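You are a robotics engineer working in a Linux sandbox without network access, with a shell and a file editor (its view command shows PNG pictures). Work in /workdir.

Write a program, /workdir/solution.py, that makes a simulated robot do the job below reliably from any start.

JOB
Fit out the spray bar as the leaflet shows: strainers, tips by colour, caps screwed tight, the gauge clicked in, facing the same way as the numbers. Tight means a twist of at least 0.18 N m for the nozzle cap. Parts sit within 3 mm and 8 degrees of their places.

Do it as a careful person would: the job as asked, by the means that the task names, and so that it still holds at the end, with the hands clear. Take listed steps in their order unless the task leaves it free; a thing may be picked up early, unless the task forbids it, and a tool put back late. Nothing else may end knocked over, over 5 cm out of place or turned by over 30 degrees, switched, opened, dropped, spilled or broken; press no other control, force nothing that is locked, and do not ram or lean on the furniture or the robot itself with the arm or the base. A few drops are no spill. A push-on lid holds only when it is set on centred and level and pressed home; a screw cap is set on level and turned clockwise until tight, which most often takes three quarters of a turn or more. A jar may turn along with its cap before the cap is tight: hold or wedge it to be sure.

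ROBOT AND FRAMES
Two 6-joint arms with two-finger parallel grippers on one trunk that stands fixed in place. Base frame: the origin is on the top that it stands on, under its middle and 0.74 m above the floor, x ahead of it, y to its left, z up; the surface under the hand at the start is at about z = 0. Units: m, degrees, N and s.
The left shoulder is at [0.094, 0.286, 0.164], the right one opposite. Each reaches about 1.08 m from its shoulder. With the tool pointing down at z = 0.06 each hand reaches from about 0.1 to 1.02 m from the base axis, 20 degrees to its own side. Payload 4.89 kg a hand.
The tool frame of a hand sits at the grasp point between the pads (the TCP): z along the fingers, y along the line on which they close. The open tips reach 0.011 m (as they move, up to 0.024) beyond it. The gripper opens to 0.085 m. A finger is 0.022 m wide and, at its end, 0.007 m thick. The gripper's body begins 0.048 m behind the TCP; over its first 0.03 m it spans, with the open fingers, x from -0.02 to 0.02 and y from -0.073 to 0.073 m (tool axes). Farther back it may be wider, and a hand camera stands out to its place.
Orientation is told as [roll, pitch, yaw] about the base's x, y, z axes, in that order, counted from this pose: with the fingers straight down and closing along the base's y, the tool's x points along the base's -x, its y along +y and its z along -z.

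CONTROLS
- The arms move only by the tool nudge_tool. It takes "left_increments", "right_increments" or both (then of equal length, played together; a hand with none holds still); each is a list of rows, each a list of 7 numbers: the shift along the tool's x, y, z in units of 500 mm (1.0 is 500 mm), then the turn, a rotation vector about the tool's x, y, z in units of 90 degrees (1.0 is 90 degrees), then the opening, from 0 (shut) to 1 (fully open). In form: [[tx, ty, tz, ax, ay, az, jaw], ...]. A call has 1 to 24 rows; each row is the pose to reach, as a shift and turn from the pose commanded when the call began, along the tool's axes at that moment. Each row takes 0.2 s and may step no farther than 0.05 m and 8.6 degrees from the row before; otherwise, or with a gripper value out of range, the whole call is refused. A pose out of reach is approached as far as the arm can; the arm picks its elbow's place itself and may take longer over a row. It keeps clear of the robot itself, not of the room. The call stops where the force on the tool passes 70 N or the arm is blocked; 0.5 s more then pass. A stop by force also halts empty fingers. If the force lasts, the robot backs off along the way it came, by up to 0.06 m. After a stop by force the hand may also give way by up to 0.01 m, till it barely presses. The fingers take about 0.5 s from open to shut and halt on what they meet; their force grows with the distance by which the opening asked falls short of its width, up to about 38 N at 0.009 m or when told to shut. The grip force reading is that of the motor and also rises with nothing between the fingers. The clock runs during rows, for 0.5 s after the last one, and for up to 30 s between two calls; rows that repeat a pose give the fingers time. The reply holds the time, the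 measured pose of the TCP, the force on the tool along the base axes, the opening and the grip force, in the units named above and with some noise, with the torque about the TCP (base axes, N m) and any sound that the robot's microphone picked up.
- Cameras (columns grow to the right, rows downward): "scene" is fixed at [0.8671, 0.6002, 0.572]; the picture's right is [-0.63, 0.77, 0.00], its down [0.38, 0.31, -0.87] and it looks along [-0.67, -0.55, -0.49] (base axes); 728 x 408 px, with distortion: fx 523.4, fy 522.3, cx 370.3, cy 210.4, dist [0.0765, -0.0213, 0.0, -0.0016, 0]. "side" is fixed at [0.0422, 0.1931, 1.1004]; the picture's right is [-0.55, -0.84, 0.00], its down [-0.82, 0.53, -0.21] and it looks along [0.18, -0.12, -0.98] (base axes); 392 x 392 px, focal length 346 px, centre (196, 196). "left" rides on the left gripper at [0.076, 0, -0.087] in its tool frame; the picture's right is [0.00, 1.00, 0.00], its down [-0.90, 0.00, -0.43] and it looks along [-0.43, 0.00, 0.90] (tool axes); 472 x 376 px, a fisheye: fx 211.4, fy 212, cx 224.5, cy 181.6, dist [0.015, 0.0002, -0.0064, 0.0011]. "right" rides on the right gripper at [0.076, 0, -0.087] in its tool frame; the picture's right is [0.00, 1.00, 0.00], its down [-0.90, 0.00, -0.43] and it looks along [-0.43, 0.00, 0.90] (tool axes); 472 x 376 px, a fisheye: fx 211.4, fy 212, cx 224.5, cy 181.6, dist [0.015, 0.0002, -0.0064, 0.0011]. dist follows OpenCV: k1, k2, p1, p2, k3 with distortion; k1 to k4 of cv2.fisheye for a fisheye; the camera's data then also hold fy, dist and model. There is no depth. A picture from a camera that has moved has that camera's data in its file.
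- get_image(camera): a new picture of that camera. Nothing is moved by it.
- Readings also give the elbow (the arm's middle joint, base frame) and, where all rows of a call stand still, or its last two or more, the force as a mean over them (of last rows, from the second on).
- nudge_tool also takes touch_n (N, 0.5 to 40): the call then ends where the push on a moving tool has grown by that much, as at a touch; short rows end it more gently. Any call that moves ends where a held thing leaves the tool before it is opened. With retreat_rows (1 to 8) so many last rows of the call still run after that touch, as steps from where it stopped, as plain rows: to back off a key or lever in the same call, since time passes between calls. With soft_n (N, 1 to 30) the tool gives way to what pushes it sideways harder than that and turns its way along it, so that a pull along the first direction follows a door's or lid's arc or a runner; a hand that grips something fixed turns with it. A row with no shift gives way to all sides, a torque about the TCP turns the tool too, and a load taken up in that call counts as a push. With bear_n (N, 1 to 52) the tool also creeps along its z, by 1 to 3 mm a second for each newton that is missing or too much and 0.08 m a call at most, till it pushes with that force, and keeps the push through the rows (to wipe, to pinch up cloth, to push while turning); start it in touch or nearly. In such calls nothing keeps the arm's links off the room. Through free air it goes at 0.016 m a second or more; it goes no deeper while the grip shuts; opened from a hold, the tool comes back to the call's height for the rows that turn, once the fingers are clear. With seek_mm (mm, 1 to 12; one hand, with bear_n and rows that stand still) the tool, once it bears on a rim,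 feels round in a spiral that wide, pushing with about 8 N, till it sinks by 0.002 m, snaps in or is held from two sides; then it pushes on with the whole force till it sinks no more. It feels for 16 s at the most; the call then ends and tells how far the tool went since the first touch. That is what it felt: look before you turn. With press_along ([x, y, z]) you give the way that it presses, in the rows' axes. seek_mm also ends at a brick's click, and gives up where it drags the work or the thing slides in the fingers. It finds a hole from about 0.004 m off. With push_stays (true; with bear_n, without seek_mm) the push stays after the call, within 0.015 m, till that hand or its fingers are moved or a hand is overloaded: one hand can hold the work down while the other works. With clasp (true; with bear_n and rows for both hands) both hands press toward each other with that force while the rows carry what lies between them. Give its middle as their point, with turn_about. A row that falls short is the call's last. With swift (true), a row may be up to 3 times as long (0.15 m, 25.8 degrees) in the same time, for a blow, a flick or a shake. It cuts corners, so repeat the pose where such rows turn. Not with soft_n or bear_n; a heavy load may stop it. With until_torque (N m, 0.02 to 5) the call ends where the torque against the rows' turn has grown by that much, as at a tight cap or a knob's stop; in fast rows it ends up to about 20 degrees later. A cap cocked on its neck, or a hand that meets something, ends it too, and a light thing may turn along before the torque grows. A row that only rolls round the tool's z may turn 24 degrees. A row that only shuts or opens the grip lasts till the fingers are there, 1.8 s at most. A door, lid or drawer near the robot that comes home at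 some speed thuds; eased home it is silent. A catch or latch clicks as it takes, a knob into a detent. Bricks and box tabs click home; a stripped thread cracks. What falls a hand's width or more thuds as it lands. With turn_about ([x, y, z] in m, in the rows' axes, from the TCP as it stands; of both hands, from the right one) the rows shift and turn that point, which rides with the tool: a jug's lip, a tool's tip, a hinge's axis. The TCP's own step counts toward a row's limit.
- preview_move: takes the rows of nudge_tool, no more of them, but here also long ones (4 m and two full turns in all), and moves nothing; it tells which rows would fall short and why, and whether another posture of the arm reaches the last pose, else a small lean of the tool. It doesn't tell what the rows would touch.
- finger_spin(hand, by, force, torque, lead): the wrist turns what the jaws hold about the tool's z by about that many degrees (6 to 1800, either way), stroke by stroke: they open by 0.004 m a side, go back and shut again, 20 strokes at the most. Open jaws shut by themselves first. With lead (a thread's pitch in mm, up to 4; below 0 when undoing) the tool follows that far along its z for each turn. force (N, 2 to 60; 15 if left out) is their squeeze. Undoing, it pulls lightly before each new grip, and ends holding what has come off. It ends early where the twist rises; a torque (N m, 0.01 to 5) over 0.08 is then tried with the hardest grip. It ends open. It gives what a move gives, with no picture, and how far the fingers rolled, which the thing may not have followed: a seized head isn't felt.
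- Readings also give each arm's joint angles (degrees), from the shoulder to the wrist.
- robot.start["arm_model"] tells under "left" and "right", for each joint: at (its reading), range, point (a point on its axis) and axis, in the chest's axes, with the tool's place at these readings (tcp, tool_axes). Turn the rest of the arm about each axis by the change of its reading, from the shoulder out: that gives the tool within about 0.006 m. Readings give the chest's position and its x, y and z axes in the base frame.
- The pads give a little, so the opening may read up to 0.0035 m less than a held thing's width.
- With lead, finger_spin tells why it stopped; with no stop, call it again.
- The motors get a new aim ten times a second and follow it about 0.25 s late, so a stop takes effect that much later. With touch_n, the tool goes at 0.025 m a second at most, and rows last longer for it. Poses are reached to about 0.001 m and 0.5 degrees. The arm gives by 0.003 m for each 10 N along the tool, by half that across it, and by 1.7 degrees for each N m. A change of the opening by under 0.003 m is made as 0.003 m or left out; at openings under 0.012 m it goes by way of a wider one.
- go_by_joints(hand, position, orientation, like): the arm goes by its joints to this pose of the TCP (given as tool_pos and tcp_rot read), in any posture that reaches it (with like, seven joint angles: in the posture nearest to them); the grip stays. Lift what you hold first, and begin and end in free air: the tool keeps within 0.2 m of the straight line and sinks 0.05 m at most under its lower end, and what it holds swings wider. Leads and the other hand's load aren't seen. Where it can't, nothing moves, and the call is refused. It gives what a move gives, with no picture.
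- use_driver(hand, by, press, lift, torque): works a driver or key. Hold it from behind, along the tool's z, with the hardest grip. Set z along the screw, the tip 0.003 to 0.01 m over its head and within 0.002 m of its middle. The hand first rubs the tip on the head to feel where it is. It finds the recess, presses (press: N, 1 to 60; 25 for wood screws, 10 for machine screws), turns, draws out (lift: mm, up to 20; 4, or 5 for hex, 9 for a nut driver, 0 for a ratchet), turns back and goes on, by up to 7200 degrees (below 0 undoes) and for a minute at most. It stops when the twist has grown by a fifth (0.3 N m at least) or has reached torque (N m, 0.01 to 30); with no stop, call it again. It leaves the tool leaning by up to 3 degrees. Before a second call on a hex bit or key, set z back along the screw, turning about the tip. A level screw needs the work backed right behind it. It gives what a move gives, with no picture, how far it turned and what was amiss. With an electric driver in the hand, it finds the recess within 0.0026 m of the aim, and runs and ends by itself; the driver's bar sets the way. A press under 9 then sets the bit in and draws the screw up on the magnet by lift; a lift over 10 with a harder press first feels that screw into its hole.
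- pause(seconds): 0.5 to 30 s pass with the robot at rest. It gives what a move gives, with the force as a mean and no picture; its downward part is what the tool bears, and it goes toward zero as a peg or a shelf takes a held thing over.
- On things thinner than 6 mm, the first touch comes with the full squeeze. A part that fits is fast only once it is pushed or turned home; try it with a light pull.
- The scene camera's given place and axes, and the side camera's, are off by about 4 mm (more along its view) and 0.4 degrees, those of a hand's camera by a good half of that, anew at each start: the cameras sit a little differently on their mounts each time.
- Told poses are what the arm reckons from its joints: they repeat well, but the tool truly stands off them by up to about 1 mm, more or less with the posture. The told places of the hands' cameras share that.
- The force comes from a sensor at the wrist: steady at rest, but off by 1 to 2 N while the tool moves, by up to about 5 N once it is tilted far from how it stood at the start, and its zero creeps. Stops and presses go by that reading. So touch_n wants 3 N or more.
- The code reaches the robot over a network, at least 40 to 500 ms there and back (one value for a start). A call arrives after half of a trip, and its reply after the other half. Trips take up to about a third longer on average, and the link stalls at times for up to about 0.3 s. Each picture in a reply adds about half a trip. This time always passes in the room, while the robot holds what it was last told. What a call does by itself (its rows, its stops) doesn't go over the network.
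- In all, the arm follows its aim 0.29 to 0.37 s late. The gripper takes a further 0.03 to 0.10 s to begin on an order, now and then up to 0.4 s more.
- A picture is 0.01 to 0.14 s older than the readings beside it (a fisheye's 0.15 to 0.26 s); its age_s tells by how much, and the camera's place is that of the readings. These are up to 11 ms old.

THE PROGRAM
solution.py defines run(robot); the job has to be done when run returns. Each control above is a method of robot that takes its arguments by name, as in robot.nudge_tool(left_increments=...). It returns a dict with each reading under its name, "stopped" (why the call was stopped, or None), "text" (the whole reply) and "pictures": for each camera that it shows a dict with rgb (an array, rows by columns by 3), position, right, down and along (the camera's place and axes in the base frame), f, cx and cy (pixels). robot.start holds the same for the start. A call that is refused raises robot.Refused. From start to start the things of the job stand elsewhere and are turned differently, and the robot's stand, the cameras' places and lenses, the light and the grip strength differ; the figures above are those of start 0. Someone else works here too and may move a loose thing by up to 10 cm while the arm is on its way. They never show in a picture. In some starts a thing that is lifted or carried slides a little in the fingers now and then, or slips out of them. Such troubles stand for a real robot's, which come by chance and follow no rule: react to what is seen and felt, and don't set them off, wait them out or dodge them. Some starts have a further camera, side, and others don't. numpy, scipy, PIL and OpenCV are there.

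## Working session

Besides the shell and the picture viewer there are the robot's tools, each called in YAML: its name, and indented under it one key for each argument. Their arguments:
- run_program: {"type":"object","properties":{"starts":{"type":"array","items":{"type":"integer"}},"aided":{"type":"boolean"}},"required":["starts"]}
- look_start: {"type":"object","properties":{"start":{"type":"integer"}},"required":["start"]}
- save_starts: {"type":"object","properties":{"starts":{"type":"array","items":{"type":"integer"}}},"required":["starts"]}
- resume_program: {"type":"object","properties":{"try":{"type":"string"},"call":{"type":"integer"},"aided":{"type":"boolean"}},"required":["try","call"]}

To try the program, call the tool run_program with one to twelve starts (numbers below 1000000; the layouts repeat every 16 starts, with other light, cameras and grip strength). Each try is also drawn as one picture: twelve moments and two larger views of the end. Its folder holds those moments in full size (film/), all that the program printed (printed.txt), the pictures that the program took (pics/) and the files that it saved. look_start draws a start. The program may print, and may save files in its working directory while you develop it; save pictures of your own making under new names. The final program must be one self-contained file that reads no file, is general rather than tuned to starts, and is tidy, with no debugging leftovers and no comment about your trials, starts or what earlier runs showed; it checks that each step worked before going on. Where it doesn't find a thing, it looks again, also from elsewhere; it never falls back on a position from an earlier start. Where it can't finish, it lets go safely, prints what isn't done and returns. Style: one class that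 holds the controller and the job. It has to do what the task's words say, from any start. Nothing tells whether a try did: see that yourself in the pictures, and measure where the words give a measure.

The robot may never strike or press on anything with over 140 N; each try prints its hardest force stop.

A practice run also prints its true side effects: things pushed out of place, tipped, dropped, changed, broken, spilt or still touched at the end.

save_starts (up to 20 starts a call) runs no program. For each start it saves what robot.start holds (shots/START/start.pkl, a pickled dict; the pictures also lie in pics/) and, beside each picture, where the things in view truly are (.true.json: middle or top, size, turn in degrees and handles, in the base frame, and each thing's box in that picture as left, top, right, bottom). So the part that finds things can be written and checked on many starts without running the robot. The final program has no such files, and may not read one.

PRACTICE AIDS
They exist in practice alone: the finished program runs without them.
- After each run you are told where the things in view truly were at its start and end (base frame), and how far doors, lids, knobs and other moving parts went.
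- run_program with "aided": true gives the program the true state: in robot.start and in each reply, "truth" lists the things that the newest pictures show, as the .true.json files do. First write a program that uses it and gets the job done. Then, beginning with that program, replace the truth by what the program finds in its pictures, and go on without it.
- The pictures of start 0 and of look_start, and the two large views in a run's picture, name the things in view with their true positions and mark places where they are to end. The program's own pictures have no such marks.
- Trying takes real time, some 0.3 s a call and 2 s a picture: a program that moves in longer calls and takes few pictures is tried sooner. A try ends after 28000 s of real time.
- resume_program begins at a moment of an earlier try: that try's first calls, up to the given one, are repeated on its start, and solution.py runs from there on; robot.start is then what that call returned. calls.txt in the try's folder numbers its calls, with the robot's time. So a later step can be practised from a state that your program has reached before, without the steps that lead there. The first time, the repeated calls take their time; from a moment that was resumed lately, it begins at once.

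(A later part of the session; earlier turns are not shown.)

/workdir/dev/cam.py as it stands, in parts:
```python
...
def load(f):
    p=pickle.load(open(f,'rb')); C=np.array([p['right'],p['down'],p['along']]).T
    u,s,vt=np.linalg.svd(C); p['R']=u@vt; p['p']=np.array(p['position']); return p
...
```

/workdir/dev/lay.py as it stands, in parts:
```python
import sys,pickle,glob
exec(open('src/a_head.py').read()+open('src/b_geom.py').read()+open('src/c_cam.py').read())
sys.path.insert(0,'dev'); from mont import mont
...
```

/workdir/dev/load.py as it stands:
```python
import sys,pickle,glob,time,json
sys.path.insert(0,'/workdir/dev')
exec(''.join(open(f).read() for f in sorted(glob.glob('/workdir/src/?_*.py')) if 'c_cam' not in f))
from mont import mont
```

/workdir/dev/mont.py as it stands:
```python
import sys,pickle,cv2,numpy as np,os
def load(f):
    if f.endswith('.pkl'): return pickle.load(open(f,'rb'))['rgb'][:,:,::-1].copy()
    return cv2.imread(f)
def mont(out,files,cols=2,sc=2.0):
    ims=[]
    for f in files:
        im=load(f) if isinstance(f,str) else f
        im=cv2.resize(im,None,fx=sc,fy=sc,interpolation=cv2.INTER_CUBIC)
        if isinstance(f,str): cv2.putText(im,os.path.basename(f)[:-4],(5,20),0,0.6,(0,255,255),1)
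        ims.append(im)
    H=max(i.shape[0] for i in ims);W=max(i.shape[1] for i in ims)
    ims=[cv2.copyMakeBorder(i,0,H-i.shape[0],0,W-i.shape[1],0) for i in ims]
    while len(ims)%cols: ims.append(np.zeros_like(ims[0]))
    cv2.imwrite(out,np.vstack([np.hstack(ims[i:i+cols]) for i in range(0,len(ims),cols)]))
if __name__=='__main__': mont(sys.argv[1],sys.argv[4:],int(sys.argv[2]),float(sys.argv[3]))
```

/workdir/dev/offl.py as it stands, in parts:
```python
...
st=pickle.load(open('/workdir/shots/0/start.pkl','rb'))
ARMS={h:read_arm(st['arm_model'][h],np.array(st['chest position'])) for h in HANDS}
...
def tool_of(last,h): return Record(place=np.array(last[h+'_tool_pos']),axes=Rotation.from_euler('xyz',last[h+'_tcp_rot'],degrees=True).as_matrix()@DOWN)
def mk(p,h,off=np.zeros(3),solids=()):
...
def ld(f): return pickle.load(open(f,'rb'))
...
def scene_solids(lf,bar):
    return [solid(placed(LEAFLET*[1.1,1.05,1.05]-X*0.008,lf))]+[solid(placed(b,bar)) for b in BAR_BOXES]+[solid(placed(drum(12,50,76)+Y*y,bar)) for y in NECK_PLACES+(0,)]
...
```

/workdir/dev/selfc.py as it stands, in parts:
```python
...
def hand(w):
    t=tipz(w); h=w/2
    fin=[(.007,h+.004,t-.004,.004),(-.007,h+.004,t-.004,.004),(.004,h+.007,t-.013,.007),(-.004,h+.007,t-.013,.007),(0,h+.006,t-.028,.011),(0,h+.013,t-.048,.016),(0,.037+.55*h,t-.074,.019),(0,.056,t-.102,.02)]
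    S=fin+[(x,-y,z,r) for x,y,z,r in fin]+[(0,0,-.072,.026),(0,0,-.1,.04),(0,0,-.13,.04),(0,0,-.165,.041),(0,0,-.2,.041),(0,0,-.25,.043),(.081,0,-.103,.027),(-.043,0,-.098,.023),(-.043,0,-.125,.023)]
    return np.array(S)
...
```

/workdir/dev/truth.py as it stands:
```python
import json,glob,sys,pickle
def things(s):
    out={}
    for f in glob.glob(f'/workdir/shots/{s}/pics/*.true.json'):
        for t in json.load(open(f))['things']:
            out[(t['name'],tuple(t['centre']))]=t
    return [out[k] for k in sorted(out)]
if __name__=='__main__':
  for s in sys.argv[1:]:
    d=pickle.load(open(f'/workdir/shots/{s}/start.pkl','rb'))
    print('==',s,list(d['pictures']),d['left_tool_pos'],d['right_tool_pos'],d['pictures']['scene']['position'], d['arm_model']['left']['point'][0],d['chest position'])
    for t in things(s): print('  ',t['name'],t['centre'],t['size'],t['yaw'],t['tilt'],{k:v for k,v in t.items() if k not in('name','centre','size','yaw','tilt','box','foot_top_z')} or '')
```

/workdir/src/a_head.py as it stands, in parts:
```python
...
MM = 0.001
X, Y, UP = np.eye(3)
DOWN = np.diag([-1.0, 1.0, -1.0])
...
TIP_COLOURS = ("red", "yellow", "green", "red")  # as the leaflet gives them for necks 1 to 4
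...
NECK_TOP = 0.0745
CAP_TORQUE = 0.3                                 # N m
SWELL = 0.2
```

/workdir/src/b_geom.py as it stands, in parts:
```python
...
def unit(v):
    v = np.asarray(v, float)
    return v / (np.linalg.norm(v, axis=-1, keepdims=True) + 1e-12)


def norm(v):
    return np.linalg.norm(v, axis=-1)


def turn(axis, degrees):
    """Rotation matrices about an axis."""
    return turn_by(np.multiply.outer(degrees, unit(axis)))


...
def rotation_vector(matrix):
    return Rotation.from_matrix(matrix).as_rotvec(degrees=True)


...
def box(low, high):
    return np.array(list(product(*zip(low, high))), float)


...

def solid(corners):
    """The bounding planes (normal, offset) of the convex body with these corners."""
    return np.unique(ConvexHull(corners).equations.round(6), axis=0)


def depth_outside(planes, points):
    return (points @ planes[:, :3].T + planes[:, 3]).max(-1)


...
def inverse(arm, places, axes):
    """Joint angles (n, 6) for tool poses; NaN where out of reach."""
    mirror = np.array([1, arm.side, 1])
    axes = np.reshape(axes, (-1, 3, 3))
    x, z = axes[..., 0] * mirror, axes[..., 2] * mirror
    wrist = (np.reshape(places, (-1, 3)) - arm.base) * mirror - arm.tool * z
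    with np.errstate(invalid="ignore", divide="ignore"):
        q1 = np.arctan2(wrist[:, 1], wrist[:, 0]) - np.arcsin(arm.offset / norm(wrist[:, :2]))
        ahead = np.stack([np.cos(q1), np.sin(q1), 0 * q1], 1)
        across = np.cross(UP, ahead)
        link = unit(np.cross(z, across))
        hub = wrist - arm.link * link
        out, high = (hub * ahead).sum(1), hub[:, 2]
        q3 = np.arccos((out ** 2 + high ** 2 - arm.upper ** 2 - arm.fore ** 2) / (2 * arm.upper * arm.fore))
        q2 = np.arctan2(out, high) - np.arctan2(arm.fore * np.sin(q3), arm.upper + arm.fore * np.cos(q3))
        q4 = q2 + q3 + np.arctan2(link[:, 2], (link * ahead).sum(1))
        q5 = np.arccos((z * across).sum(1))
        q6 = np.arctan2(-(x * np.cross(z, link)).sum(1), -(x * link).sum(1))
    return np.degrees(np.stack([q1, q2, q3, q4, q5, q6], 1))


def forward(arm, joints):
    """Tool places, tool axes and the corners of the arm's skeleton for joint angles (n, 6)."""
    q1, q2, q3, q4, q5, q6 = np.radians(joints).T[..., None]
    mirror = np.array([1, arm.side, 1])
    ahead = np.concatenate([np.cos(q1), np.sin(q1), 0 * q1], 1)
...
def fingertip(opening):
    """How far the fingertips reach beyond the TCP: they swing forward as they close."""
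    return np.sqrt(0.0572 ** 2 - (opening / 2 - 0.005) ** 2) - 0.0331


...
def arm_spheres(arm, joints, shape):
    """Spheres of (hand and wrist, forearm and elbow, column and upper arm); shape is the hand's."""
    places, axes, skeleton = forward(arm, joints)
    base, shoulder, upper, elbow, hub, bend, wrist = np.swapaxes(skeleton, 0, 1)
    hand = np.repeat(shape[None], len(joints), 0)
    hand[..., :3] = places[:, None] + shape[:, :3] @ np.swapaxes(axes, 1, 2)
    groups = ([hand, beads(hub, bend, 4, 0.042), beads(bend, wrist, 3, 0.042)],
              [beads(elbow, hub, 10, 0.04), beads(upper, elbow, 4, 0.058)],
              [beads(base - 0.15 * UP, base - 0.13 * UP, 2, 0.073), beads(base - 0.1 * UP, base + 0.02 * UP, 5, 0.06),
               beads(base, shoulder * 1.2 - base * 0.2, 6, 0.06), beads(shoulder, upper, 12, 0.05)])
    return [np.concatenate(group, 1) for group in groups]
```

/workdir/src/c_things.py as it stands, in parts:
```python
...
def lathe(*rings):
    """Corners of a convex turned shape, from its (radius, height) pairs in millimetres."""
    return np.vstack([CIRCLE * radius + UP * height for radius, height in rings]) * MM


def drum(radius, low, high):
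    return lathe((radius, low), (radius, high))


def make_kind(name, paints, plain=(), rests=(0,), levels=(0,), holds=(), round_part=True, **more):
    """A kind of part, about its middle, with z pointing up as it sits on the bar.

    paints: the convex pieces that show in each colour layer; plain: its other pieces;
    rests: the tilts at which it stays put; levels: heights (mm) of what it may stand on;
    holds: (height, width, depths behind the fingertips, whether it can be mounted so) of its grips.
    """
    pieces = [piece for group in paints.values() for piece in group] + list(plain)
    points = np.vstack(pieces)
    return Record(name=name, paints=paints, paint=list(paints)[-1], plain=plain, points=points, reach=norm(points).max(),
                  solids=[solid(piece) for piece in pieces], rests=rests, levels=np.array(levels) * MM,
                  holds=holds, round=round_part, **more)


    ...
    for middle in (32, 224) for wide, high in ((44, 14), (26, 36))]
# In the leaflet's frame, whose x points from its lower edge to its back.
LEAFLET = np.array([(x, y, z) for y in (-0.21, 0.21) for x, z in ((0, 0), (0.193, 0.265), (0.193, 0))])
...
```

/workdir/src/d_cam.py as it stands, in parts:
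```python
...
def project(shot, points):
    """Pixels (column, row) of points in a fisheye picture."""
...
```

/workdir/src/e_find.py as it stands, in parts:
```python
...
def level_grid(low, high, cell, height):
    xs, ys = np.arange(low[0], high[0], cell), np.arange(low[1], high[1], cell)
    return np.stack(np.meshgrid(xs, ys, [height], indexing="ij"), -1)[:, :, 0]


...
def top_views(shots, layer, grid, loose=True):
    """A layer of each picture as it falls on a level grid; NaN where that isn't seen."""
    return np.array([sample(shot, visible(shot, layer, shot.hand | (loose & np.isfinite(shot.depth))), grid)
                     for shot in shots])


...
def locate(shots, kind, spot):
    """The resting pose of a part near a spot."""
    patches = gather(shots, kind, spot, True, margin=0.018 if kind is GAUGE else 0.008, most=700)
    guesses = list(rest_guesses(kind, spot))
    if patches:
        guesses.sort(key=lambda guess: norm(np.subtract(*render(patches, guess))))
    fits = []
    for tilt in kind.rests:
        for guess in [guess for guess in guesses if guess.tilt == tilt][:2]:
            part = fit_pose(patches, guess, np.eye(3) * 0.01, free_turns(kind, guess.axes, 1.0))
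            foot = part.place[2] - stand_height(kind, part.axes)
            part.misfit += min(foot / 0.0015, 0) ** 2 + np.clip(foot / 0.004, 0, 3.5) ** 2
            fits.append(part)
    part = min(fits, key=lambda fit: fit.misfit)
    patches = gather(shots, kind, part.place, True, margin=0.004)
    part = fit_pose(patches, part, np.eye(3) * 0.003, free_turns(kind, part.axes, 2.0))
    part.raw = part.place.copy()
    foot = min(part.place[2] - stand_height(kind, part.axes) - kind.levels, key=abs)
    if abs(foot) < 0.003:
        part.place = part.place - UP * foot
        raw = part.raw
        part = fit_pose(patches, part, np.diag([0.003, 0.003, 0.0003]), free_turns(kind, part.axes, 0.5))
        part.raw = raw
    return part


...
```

View /workdir/v/a.png

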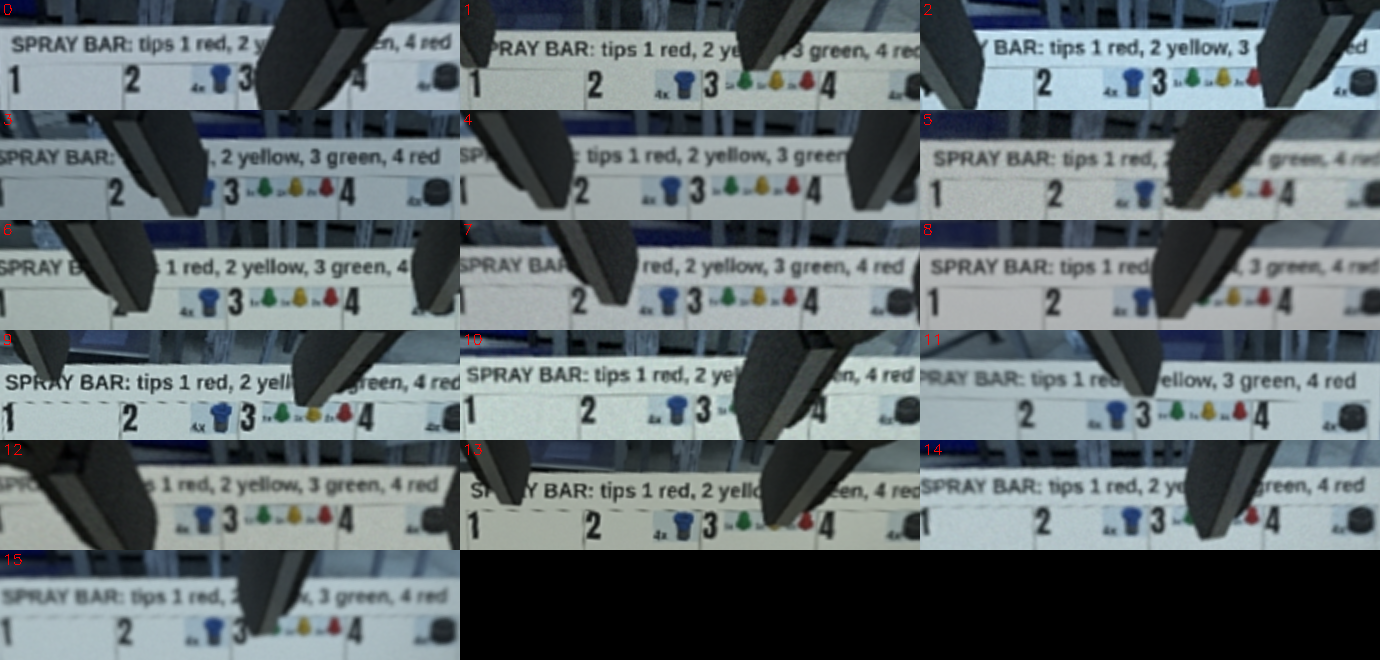

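```bash
cd /workdir && df -h . | tail -1; cut -c1-190 runs/008_start0/printed.txt | sed -n 8,50p; grep -n -i -A3 "fingers\|rolled" runs/007_start0/printed.txt | cut -c1-330 | head -20
cat > dev/t5.py <<'E'
exec(open('/workdir/dev/offl.py').read())
from truth import things
for h in HANDS:
    t=tool_of(st,h); print(h,st[h+'_joint angles'],inverse(ARMS[h],t.place,t.axes).round(1),ARMS[h])
ims=[];maps=[]
for s in range(16):
    offs,lf,bar=pickle.load(open(f'data/s{s}/scene.pk','rb'))
    shots=[mk(ld(f'data/s{s}/{h}{k}.pkl'),h,offs[h],scene_solids(lf,bar)) for h in HANDS for k in (0,1)]
    G=[t for t in things(s) if 'gauge' in t['name']][0]; c=np.array(G['centre'])
    sh=min(shots,key=lambda q:norm(q.eye-c)); u,v=project(sh,c).astype(int)
    ims.append(cv2.resize(cv2.getRectSubPix(sh.rgb[:,:,::-1].copy(),(56,56),(float(u),float(v))),(168,168),interpolation=cv2.INTER_CUBIC))
    if s in (0,3,9,14):
        grid=level_grid(TABLE_LOW,TABLE_HIGH,0.003,0.012)
        b=np.fmax.reduce(top_views(shots,'bare',grid)*(1-top_views(shots,'dark',grid)))
        im=np.uint8(np.dstack([np.nan_to_num(b,nan=0.7),np.nan_to_num(b,nan=0),np.nan_to_num(b,nan=0)])*255); maps.append(im)
mont('v/a.png',ims,8,1.0); mont('v/b.png',maps,2,1.6)
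E
OMP_NUM_THREADS=1 python3 dev/t5.py
```

```text
/dev/vda        252G  1.9G   80G   3% /
hover 25.4 [0.3151, -0.1719, 0.1953] [0.0, -45.2, 179.8] F [-1.5, 2.1, -0.8] T [-0.23, -0.13, 0.16] op 0.04 gf 37.7 None
    pressure gauge [0.3, -0.172, 0.169] 0 -90.0
    pressure gauge [0.3, -0.172, 0.128] 0 -90.0
    pressure gauge [0.3, -0.172, 0.113] 0 -90.0
touch 30.8 [0.3148, -0.1723, 0.1299] [0.1, -45.0, 179.8] F [-1.4, 1.9, -4.9] T [-0.22, -0.21, 0.14] op 0.04 gf 37.4 stopped in row 1 (right hand): the force on the tool changed by as much as
    pressure gauge [0.3, -0.172, 0.104] 0 -90.0
push 32.4 [0.315, -0.1723, 0.1301] [0.1, -45.2, 179.8] F [-1.3, 1.6, 0.0] T [-0.18, -0.18, 0.11] op 0.04 gf 37.5 None
push 33.8 [0.3152, -0.1723, 0.1299] [0.1, -45.3, 179.8] F [-1.6, 1.8, 3.1] T [-0.2, -0.07, 0.14] op 0.04 gf 37.8 None
push 35.2 [0.3152, -0.172, 0.1289] [0.1, -45.4, 179.8] F [-2.2, 1.6, 3.1] T [-0.19, -0.1, 0.12] op 0.04 gf 37.5 None
push 36.6 [0.3152, -0.172, 0.1289] [0.1, -45.4, 179.8] F [-2.1, 1.8, 3.1] T [-0.21, -0.11, 0.13] op 0.04 gf 37.6 None
push 38.0 [0.3151, -0.1721, 0.1278] [0.1, -45.4, 179.8] F [-2.0, 1.5, 3.9] T [-0.19, -0.03, 0.12] op 0.04 gf 37.7 None
push 39.4 [0.3152, -0.1721, 0.1274] [0.1, -45.5, 179.8] F [-2.4, 1.3, 6.0] T [-0.18, -0.01, 0.11] op 0.04 gf 37.7 None
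push 40.7 [0.3156, -0.1721, 0.1269] [0.1, -45.6, 179.8] F [-2.6, 1.2, 9.3] T [-0.15, 0.04, 0.09] op 0.04 gf 38.1 None
push 42.1 [0.3157, -0.1721, 0.1266] [0.1, -45.7, 179.8] F [-3.0, 1.2, 10.6] T [-0.17, 0.06, 0.1] op 0.04 gf 37.8 None
push 43.5 [0.3157, -0.1723, 0.1261] [0.1, -45.8, 179.8] F [-3.4, 1.3, 13.5] T [-0.19, 0.1, 0.12] op 0.04 gf 38.0 None
push 44.9 [0.3158, -0.1723, 0.1259] [0.1, -45.9, 179.7] F [-3.7, 1.2, 14.8] T [-0.17, 0.11, 0.1] op 0.04 gf 38.0 None
push 46.2 [0.3157, -0.1717, 0.1253] [0.4, -45.8, 179.6] F [-2.5, -1.0, 17.4] T [-0.27, 0.08, 0.11] op 0.04 gf 37.7 None
push 47.6 [0.3159, -0.1722, 0.1224] [0.2, -45.8, 179.7] F [-3.3, 0.8, 11.9] T [-0.22, -0.07, 0.11] op 0.04 gf 38.2 None
     > heard: snap
push 49.0 [0.3158, -0.1724, 0.1215] [0.1, -45.8, 179.7] F [-3.5, 1.1, 12.0] T [-0.18, -0.07, 0.1] op 0.04 gf 37.6 None
push 50.4 [0.3159, -0.1724, 0.1213] [0.1, -45.8, 179.7] F [-4.0, 1.3, 14.9] T [-0.18, -0.03, 0.11] op 0.04 gf 37.9 None
    pressure gauge [0.3, -0.172, 0.095] 1 -90.0
open 52.7 [0.3158, -0.1724, 0.1213] [0.1, -45.8, 179.7] F [-2.3, 1.6, 0.6] T [-0.17, -0.26, 0.11] op 0.0557 gf 0.1 None
    pressure gauge [0.3, -0.172, 0.095] 1 -90.0
    pressure gauge [0.3, -0.172, 0.095] 1 -90.0
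    pressure gauge [0.3, -0.172, 0.095] 1 -90.0
real 91.54138517379761
8:     > fingers rolled: 720.0
9-     > strokes: 6
10-    nozzle cap [0.3, 0.085, 0.076] 0 17.0
11-spun 153.6 [0.3003, 0.0851, 0.0947] [-0.1, -1.7, 45.5] F [0.2, -0.3, -0.2] T [0.04, 0.02, 0.0] op 0.0499 gf 0.0 the twist at the wrist rose to the torque asked for
12:     > fingers rolled: 353.0
13-     > strokes: 5
14-    nozzle cap [0.3, 0.085, 0.074] 0 -1.0
15-spun 166.1 [0.3005, 0.0852, 0.0948] [0.0, -1.8, 42.8] F [-0.1, -1.3, -0.4] T [0.18, -0.03, 0.0] op 0.0492 gf 0.1 the twist at the wrist rose to the torque asked for
16:     > fingers rolled: 0.0
17-     > strokes: 2
18-    nozzle cap [0.3, 0.085, 0.074] 0 -3.0
19-    nozzle cap [0.3, 0.085, 0.074] 0 -3.0
left [-14.3, -15.1, 0.0, 103.0, 87.9, 90.0, -14.3] [[-14.2 -15.1 103.1  87.9  90.  -14.2]] namespace(base=array([0.06  , 0.4201, 0.1639]), side=np.float64(-1.0), limits=array([[-166.,  166.],
       [ -91.,  108.],
       [  20.,  157.],
       [ -62.,  269.],
       [  20.,  160.],
       [-171.,  171.]]), shoulder=np.float64(0.13795623999999998), offset=np.float64(0.13397657), upper=np.float64(0.42506752458809377), fore=np.float64(0.39203774685548437), link=np.float64(0.09994508065316952), tool=np.float64(0.24203002088842396))
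right [30.4, 9.4, 0.0, 86.7, 96.1, 90.0, 30.4] [[30.4  9.3 86.7 96.1 90.  30.4]] namespace(base=array([ 0.06  , -0.4199,  0.1639]), side=np.float64(1.0), limits=array([[-166.,  166.],
       [ -91.,  108.],
       [  20.,  157.],
       [ -62.,  269.],
       [  20.,  160.],
       [-171.,  171.]]), shoulder=np.float64(0.13796614000000001), offset=np.float64(0.13395722999999998), upper=np.float64(0.4250818934156049), fore=np.float64(0.39207248542909184), link=np.float64(0.10004933082879888), tool=np.float64(0.24205004221569698))
```

View /workdir/v/a.png

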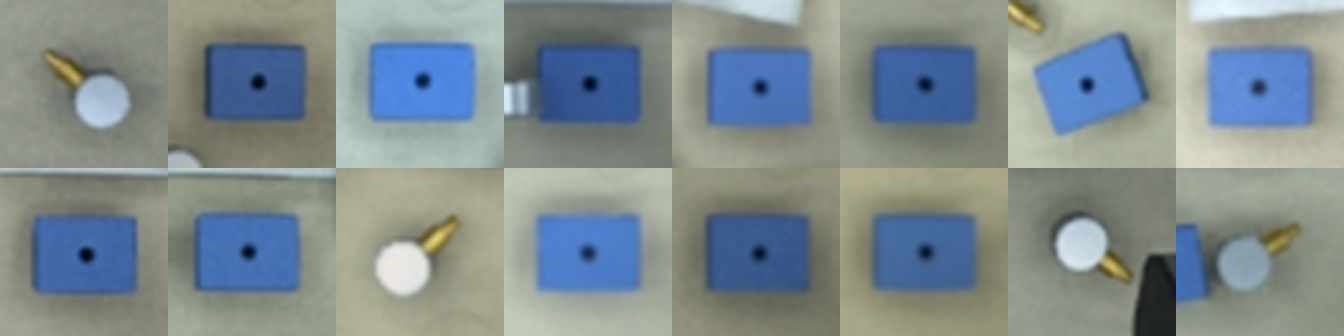

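View /workdir/v/b.png

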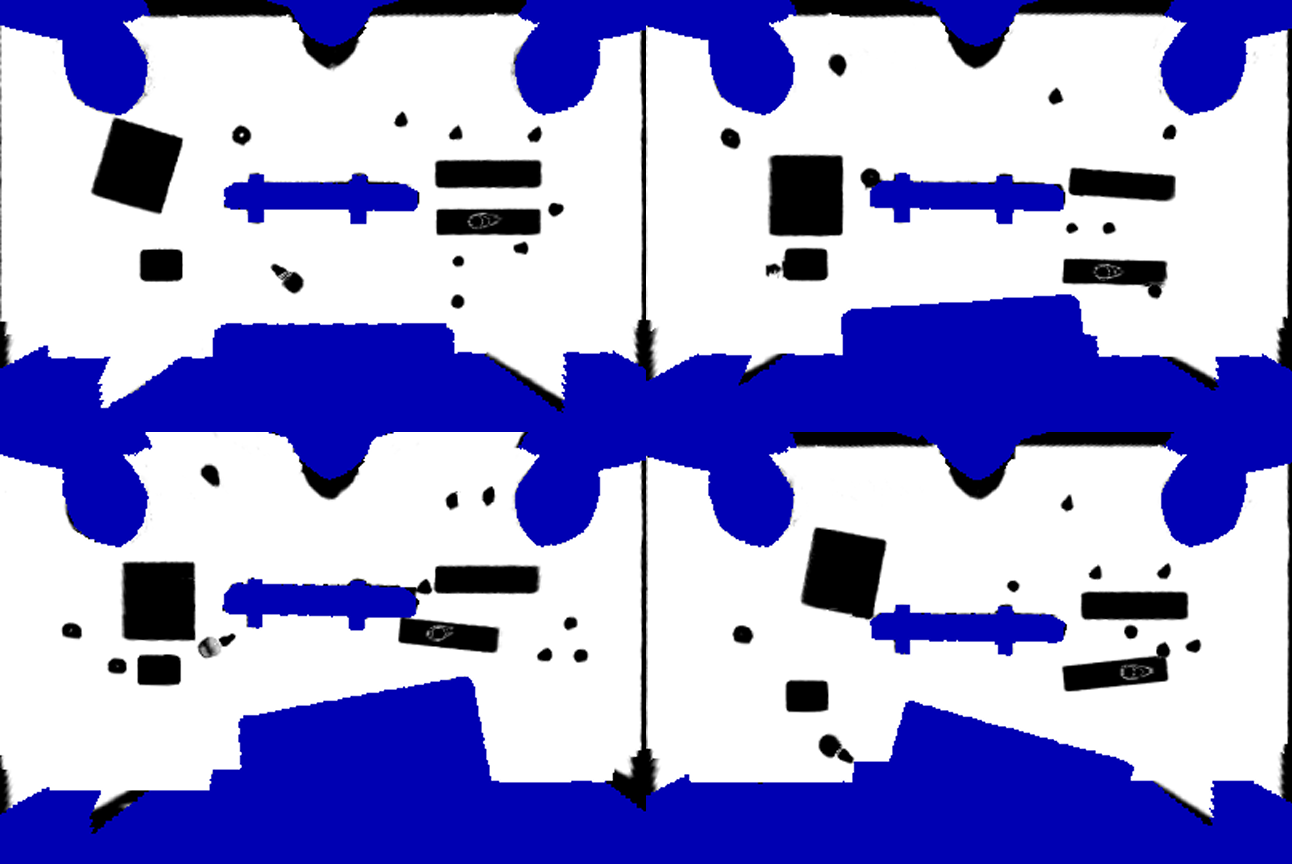

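```bash
cd /workdir && sed -i "s/'gauge' in t/'pressure' in t/" dev/t5.py && OMP_NUM_THREADS=1 python3 dev/t5.py >/dev/null; ls runs/008_start0/*.pkl; python3 - <<'E'
import pickle,sys,cv2; sys.path.insert(0,'dev')
from mont import mont
ims=[pickle.load(open(f'runs/008_start0/{n}.pkl','rb'))['rgb'][:,:,::-1].copy() for n in ('g_pre1','g_hover60','g_front')]
mont('v/b.png',ims,3,1.0)
E
```

```text
runs/008_start0/g_at.pkl
runs/008_start0/g_done.pkl
runs/008_start0/g_front.pkl
runs/008_start0/g_grip.pkl
runs/008_start0/g_held.pkl
runs/008_start0/g_hover20.pkl
runs/008_start0/g_hover4.pkl
runs/008_start0/g_hover60.pkl
runs/008_start0/g_in.pkl
runs/008_start0/g_pre0.pkl
runs/008_start0/g_pre1.pkl
runs/008_start0/g_top.pkl
runs/008_start0/g_touch.pkl
```

View /workdir/v/a.png

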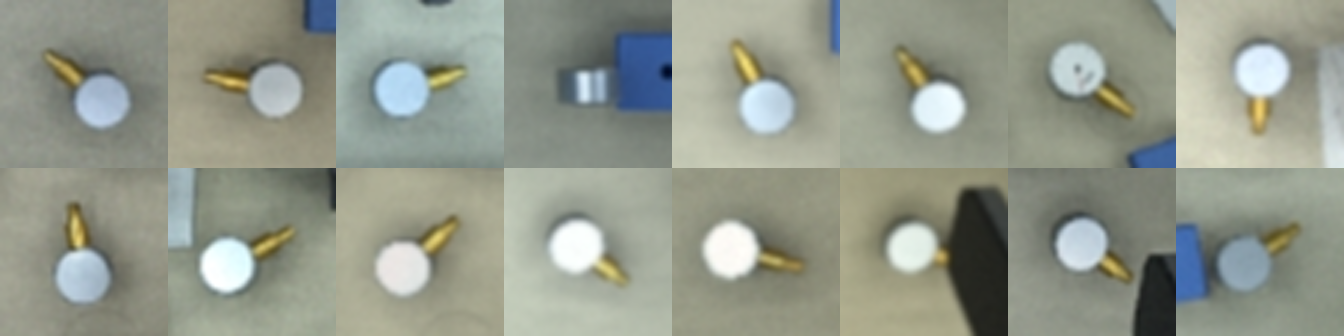

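View /workdir/v/b.png

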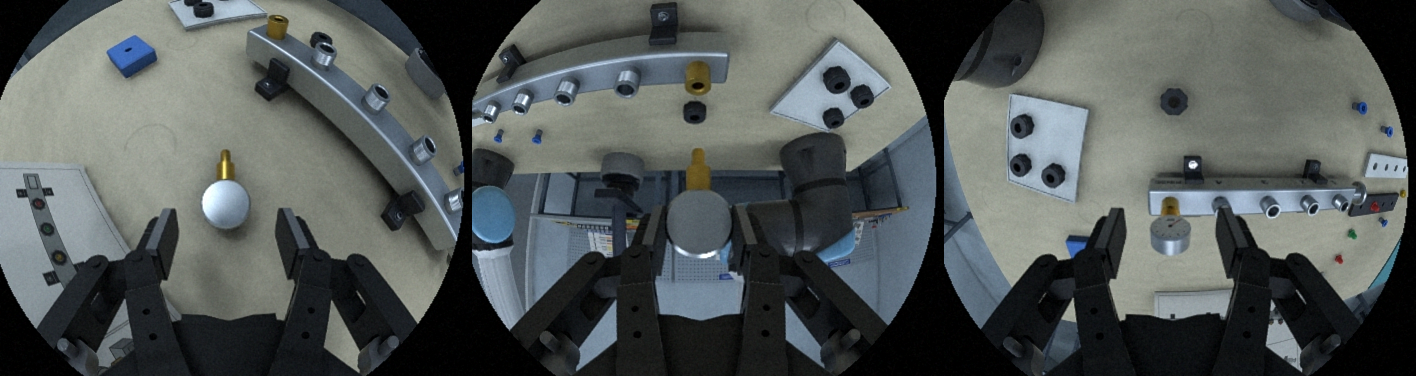

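```bash
cd /workdir && python3 - <<'E'
import re
def sub(f,a,b,n=1):
    s=open(f).read(); assert a in s,(f,a); open(f,'w').write(s.replace(a,b) if n==0 else s.replace(a,b,n))
sub('src/a_head.py','''CAP_TORQUE = 0.3                                 # N m
SWELL = 0.2
''','''CAP_TORQUE = 0.3                                 # N m
SWELL = 0.2                                      # pixels by which blur may fatten an outline

PLAY = 0.007        # between each pad and a part, as the fingers come and go
STEEPEST = 62       # the most that the tool leans from the vertical
''')
sub('src/b_geom.py','''def solid(corners):''','''def carried(spheres, places, axes):
    """Spheres (..., n, 4) given in frames that have these places (..., 3) and axes (..., 3, 3)."""
    centres = places[..., None, :] + spheres[..., :3] @ np.swapaxes(axes, -1, -2)
    return np.concatenate([centres, np.broadcast_to(spheres[..., 3:], centres.shape[:-1] + (1,))], -1)


def solid(corners):''')
sub('src/b_geom.py','''    hand = np.repeat(shape[None], len(joints), 0)
    hand[..., :3] = places[:, None] + shape[:, :3] @ np.swapaxes(axes, 1, 2)
    groups = ([hand, beads''','''    groups = ([carried(shape, places, axes), beads''')
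sub('src/b_geom.py','''    return np.degrees(np.stack([q1, q2, q3, q4, q5, q6], 1))
''','''    return np.degrees(np.stack([q1, q2, q3, q4, q5, q6], 1))


def joint_room(arm, joints):
    """Degrees to the nearest limit of any joint; negative past it and out of reach."""
    return np.nan_to_num(np.minimum(joints - arm.limits[:, 0], arm.limits[:, 1] - joints).min(-1), nan=-180)
''')
open('src/b_geom.py','a').write('''

def pace(arm, corners):
    """Postures along straight lines in joint space, one row of a move apart, resting at each corner."""
    path = []
    for a, b in zip(corners, corners[1:]):
        shares = np.linspace(0, 1, 40)
        places, axes, _ = forward(arm, a + np.outer(shares, b - a))
        turns = norm(rotation_vector(np.swapaxes(axes[:-1], 1, 2) @ axes[1:]))
        rows = np.cumsum([0, *np.maximum(norm(np.diff(places, axis=0)) / 0.038, turns / 7)])
        if rows[-1] > 0:
            path.extend(a + np.outer(np.interp(np.linspace(0, rows[-1], int(rows[-1]) + 2), rows, shares), b - a))
    return np.array(path or corners)


def way_out(axes):
    """The steepest direction in which a part passes freely between the pads."""
    return unit(UP - axes[..., 2:, 1] * axes[..., 1])
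''')
s=open('src/c_things.py').read()
i=s.index('def make_kind'); j=s.index('# In the leaflet')
s=s[:i]+'''def make_kind(name, paints, plain=(), rests=(0,), levels=(0,), round_part=True, **more):
    """A kind of part, about its middle, with z pointing up as it sits on the bar.

    paints: the convex pieces that show in each colour layer; plain: its other pieces;
    rests: the tilts at which it stays put; levels: heights (mm) of what it may stand on.
    """
    pieces = [piece for group in paints.values() for piece in group] + list(plain)
    points = np.vstack(pieces)
    spheres = np.array([(*piece.mean(0), norm(piece - piece.mean(0)).max()) for piece in pieces])
    return Record(name=name, paints=paints, paint=list(paints)[-1], plain=plain, points=points, spheres=spheres,
                  reach=norm(points).max(), solids=[solid(piece) for piece in pieces], rests=rests,
                  levels=np.array(levels) * MM, round=round_part, **more)


def make_tip(colour):
    nose, flange = lathe((6.5, -3), (6.1, 8), (4.2, 12)), drum(10.5, -6, -3)
    return make_kind(
        colour + " tip", {colour: [lathe((3.6, -12), (4.2, -11), (4.2, -6)), flange, nose]},
        rests=(0, 41, 108, 180), stages=(41, 0, 108), levels=(0, 6),
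        grips=[(4, 13, (4, 2), 40), (-4.5, 21, (3,), -1)], seat=0.0093, entry=0.0153, home=0.012,
        mounted=make_kind("mounted tip", {colour: [flange, nose]}))


# stages: the tilts at which it is best set down for a new grip.
# grips: height and width (mm) of a place to hold it, depths (mm) of that place behind the fingertips,
#     and the most that the tool may then lean to the part as it is mounted.
# seat: height of its middle over the neck when mounted; entry: the same where it first can touch;
#     home: the height from which it finds its way alone. mounted: what then shows of it.
STRAINER = make_kind(
    "strainer", {"blue": [drum(10.5, 8.8, 12), drum(6.7, -1, 9)]}, [drum(6.7, -12, -1)],
    rests=(0, 80, 180), stages=(0, 80), levels=(0, 5),
    grips=[(10.4, 21, (5, 3.5), 50), (-5, 13.4, (4,), -1)], seat=-0.0087, entry=0.012, home=0.002,
    mounted=make_kind("mounted strainer", {"blue": [drum(10.5, 8.8, 12)]}))
TIPS = {colour: make_tip(colour) for colour in TIP_COLOURS}
NUT = lathe((16.4, -9.5), (16.4, 6), (15, 9.5))
CAP = make_kind(
    "cap", {"dark": [NUT]}, rests=(0, 90, 180), stages=(0, 90), levels=(0, 8),
    grips=[(0, 33, (4, 1.5), 50)], seat=0.0045, entry=0.031, home=0.0075,
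    mounted=make_kind("mounted cap", {"dark": [NUT]}, hole=7.5))
CASE = drum(20, -11, 11)[:, [2, 0, 1]] + UP * 0.015
GAUGE = make_kind(
    "gauge", {"brass": [lathe((3, -35), (4, -33.5), (4, -21)), drum(7.3, -21, -3)], "steel": [CASE]}, [CASE],
    rests=(0, 90), stages=(90, -90), round_part=False,
    grips=[(15, 40, (7, 4), 70)], seat=0.0205, entry=0.035, home=0.032)
SOCKET = make_kind("socket", {"brass": [drum(11, -17, 0)]})

# In the bar's frame, whose y runs from the socket to the inlet and whose x points away from the numbers.
BAR_BOXES = [box((-18, -22, 0), (18, 330, 58)) * MM] + [
    box((-wide, middle - 13, 0), (wide, middle + 13, high)) * MM
    for middle in (32, 224) for wide, high in ((44, 14), (26, 36))]
'''+s[j:]
s+='''

def list_holds(kind):
    """The ways to hold a part: its poses in the tool frame, each with a cost."""
    holds = []
    twists = [(0, 0)] if kind.round else list(product(range(-45, 46, 15), (0, 180)))
    for height, width, depths, steepest in kind.grips:
        tip = fingertip(width * MM)
        pad = np.array(list(product(range(-12, 13, 2), [width / 2 + 0.5], tip / MM + np.arange(1, -30, -2)))) * MM
        pads = np.vstack([pad, pad * [1, -1, 1]])
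        for (twist, flip), lean, depth, aside in product(twists, range(-170, 181, 10), depths, (0, -4, 4, -7, 7)):
            axes = (turn(X, twist) @ turn(Y, lean) @ DOWN @ turn(UP, flip)).T
            place = np.array([aside * MM, 0, tip - depth * MM]) - axes[:, 2] * height * MM
            if min(depth_outside(piece, (pads - place) @ axes).min() for piece in kind.solids) > 0.0003:
                cost = (aside / 7) ** 2 + 0.8 * depths.index(depth) + 0.5 * (twist / 45) ** 2
                holds.append(Record(kind=kind, place=place, axes=axes, width=width * MM, cost=cost,
                                    mounts=abs(lean) <= steepest, lean=lean))
    return holds
'''
open('src/c_things.py','w').write(s)
s=open('src/e_find.py').read()
s=s.replace("    part.raw = part.place.copy()\n","").replace("        raw = part.raw\n","").replace("        part.raw = raw\n","")
open('src/e_find.py','w').write(s)
E
grep -n "raw" src/*.py; sed -n 1,60p dev/selfc2.py
```

```text
exec(open('selfc.py').read().split('rows=[]')[0])
def flip(Q):
    P,R,J=forward(arm,Q); v=Rotation.from_matrix(np.diag([-1.,1,-1])@R).as_rotvec(degrees=True); return np.abs(np.diff(v,axis=0)).max()>100
o=[(Q,t) for Q,t in o if not flip(Q)]; print(len(o),sum('joint' in t for Q,t in o))
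rows=[]
def post(Q,x0=-.06):
    P,R,J=forward(arm,Q); H=hand(.038)
    mov=np.concatenate([P[:,None]+np.einsum('nij,kj->nki',R,H[:,:3]),line(J[:,4],J[:,5],4),line(J[:,5],J[:,6],3)[:,1:],line(J[:,1],J[:,2],15),line(J[:,2],J[:,3],4),line(J[:,3],J[:,4],15)],1); mr=np.r_[H[:,3],[.042]*6,[.05]*15,[.058]*4,[.04]*15]
    d=np.hypot(mov[...,0]-x0,mov[...,1])-mr; k=d.argmin(1); return d.min(1),k,mov[np.arange(len(Q)),k]
for Q,t in o:
    D,P=parts(Q); m=D.reshape(len(Q),-1).min(1); am=[np.unravel_index(x.argmin(),x.shape) for x in D]; dp,kp,mp=post(Q)
    if 'every' in t: k=m.argmin(); rows.append((1,m[k],am[k],Q[k]));  k=dp.argmin(); (dp[k]<.07) and print('ok post',dp[k].round(3),kp[k],mp[k])
    elif 'body' in t:
        k=int(re.search(r'\(row (\d+)',t)[1])-1
        if m[k]>.06: print('BAD post',dp[k].round(3),kp[k],mp[k],dp[k-1].round(3)); continue
        rows.append((0,m[k],am[k],Q[k])); rows.append((1,m[k-1],am[k-1],Q[k-1]))
g=collections.defaultdict(lambda:([],[]))
for ok,m,(i,j),p in rows:
    a='fing' if i<16 and i%8<5 else 'link' if i<16 else 'body' if i<19 else 'wr3' if i<22 else 'cam' if i==22 else 'box' if i<25 else 'wr12'
    b='foot' if j<2 else 'col' if j<7 else 'sh' if j<12 else 'up'
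    g[a,b][ok].append(m*1e3)
for k,(bad,ok) in sorted(g.items()): print(k,len(bad),len(ok),'bad max',np.sort(bad)[::-1][:6].round(0),'ok min',np.sort(ok)[:6].round(0))
print(np.sort([p[2] for ok,m,(i,j),p in rows if i>=25 and not ok]).round(0))
```

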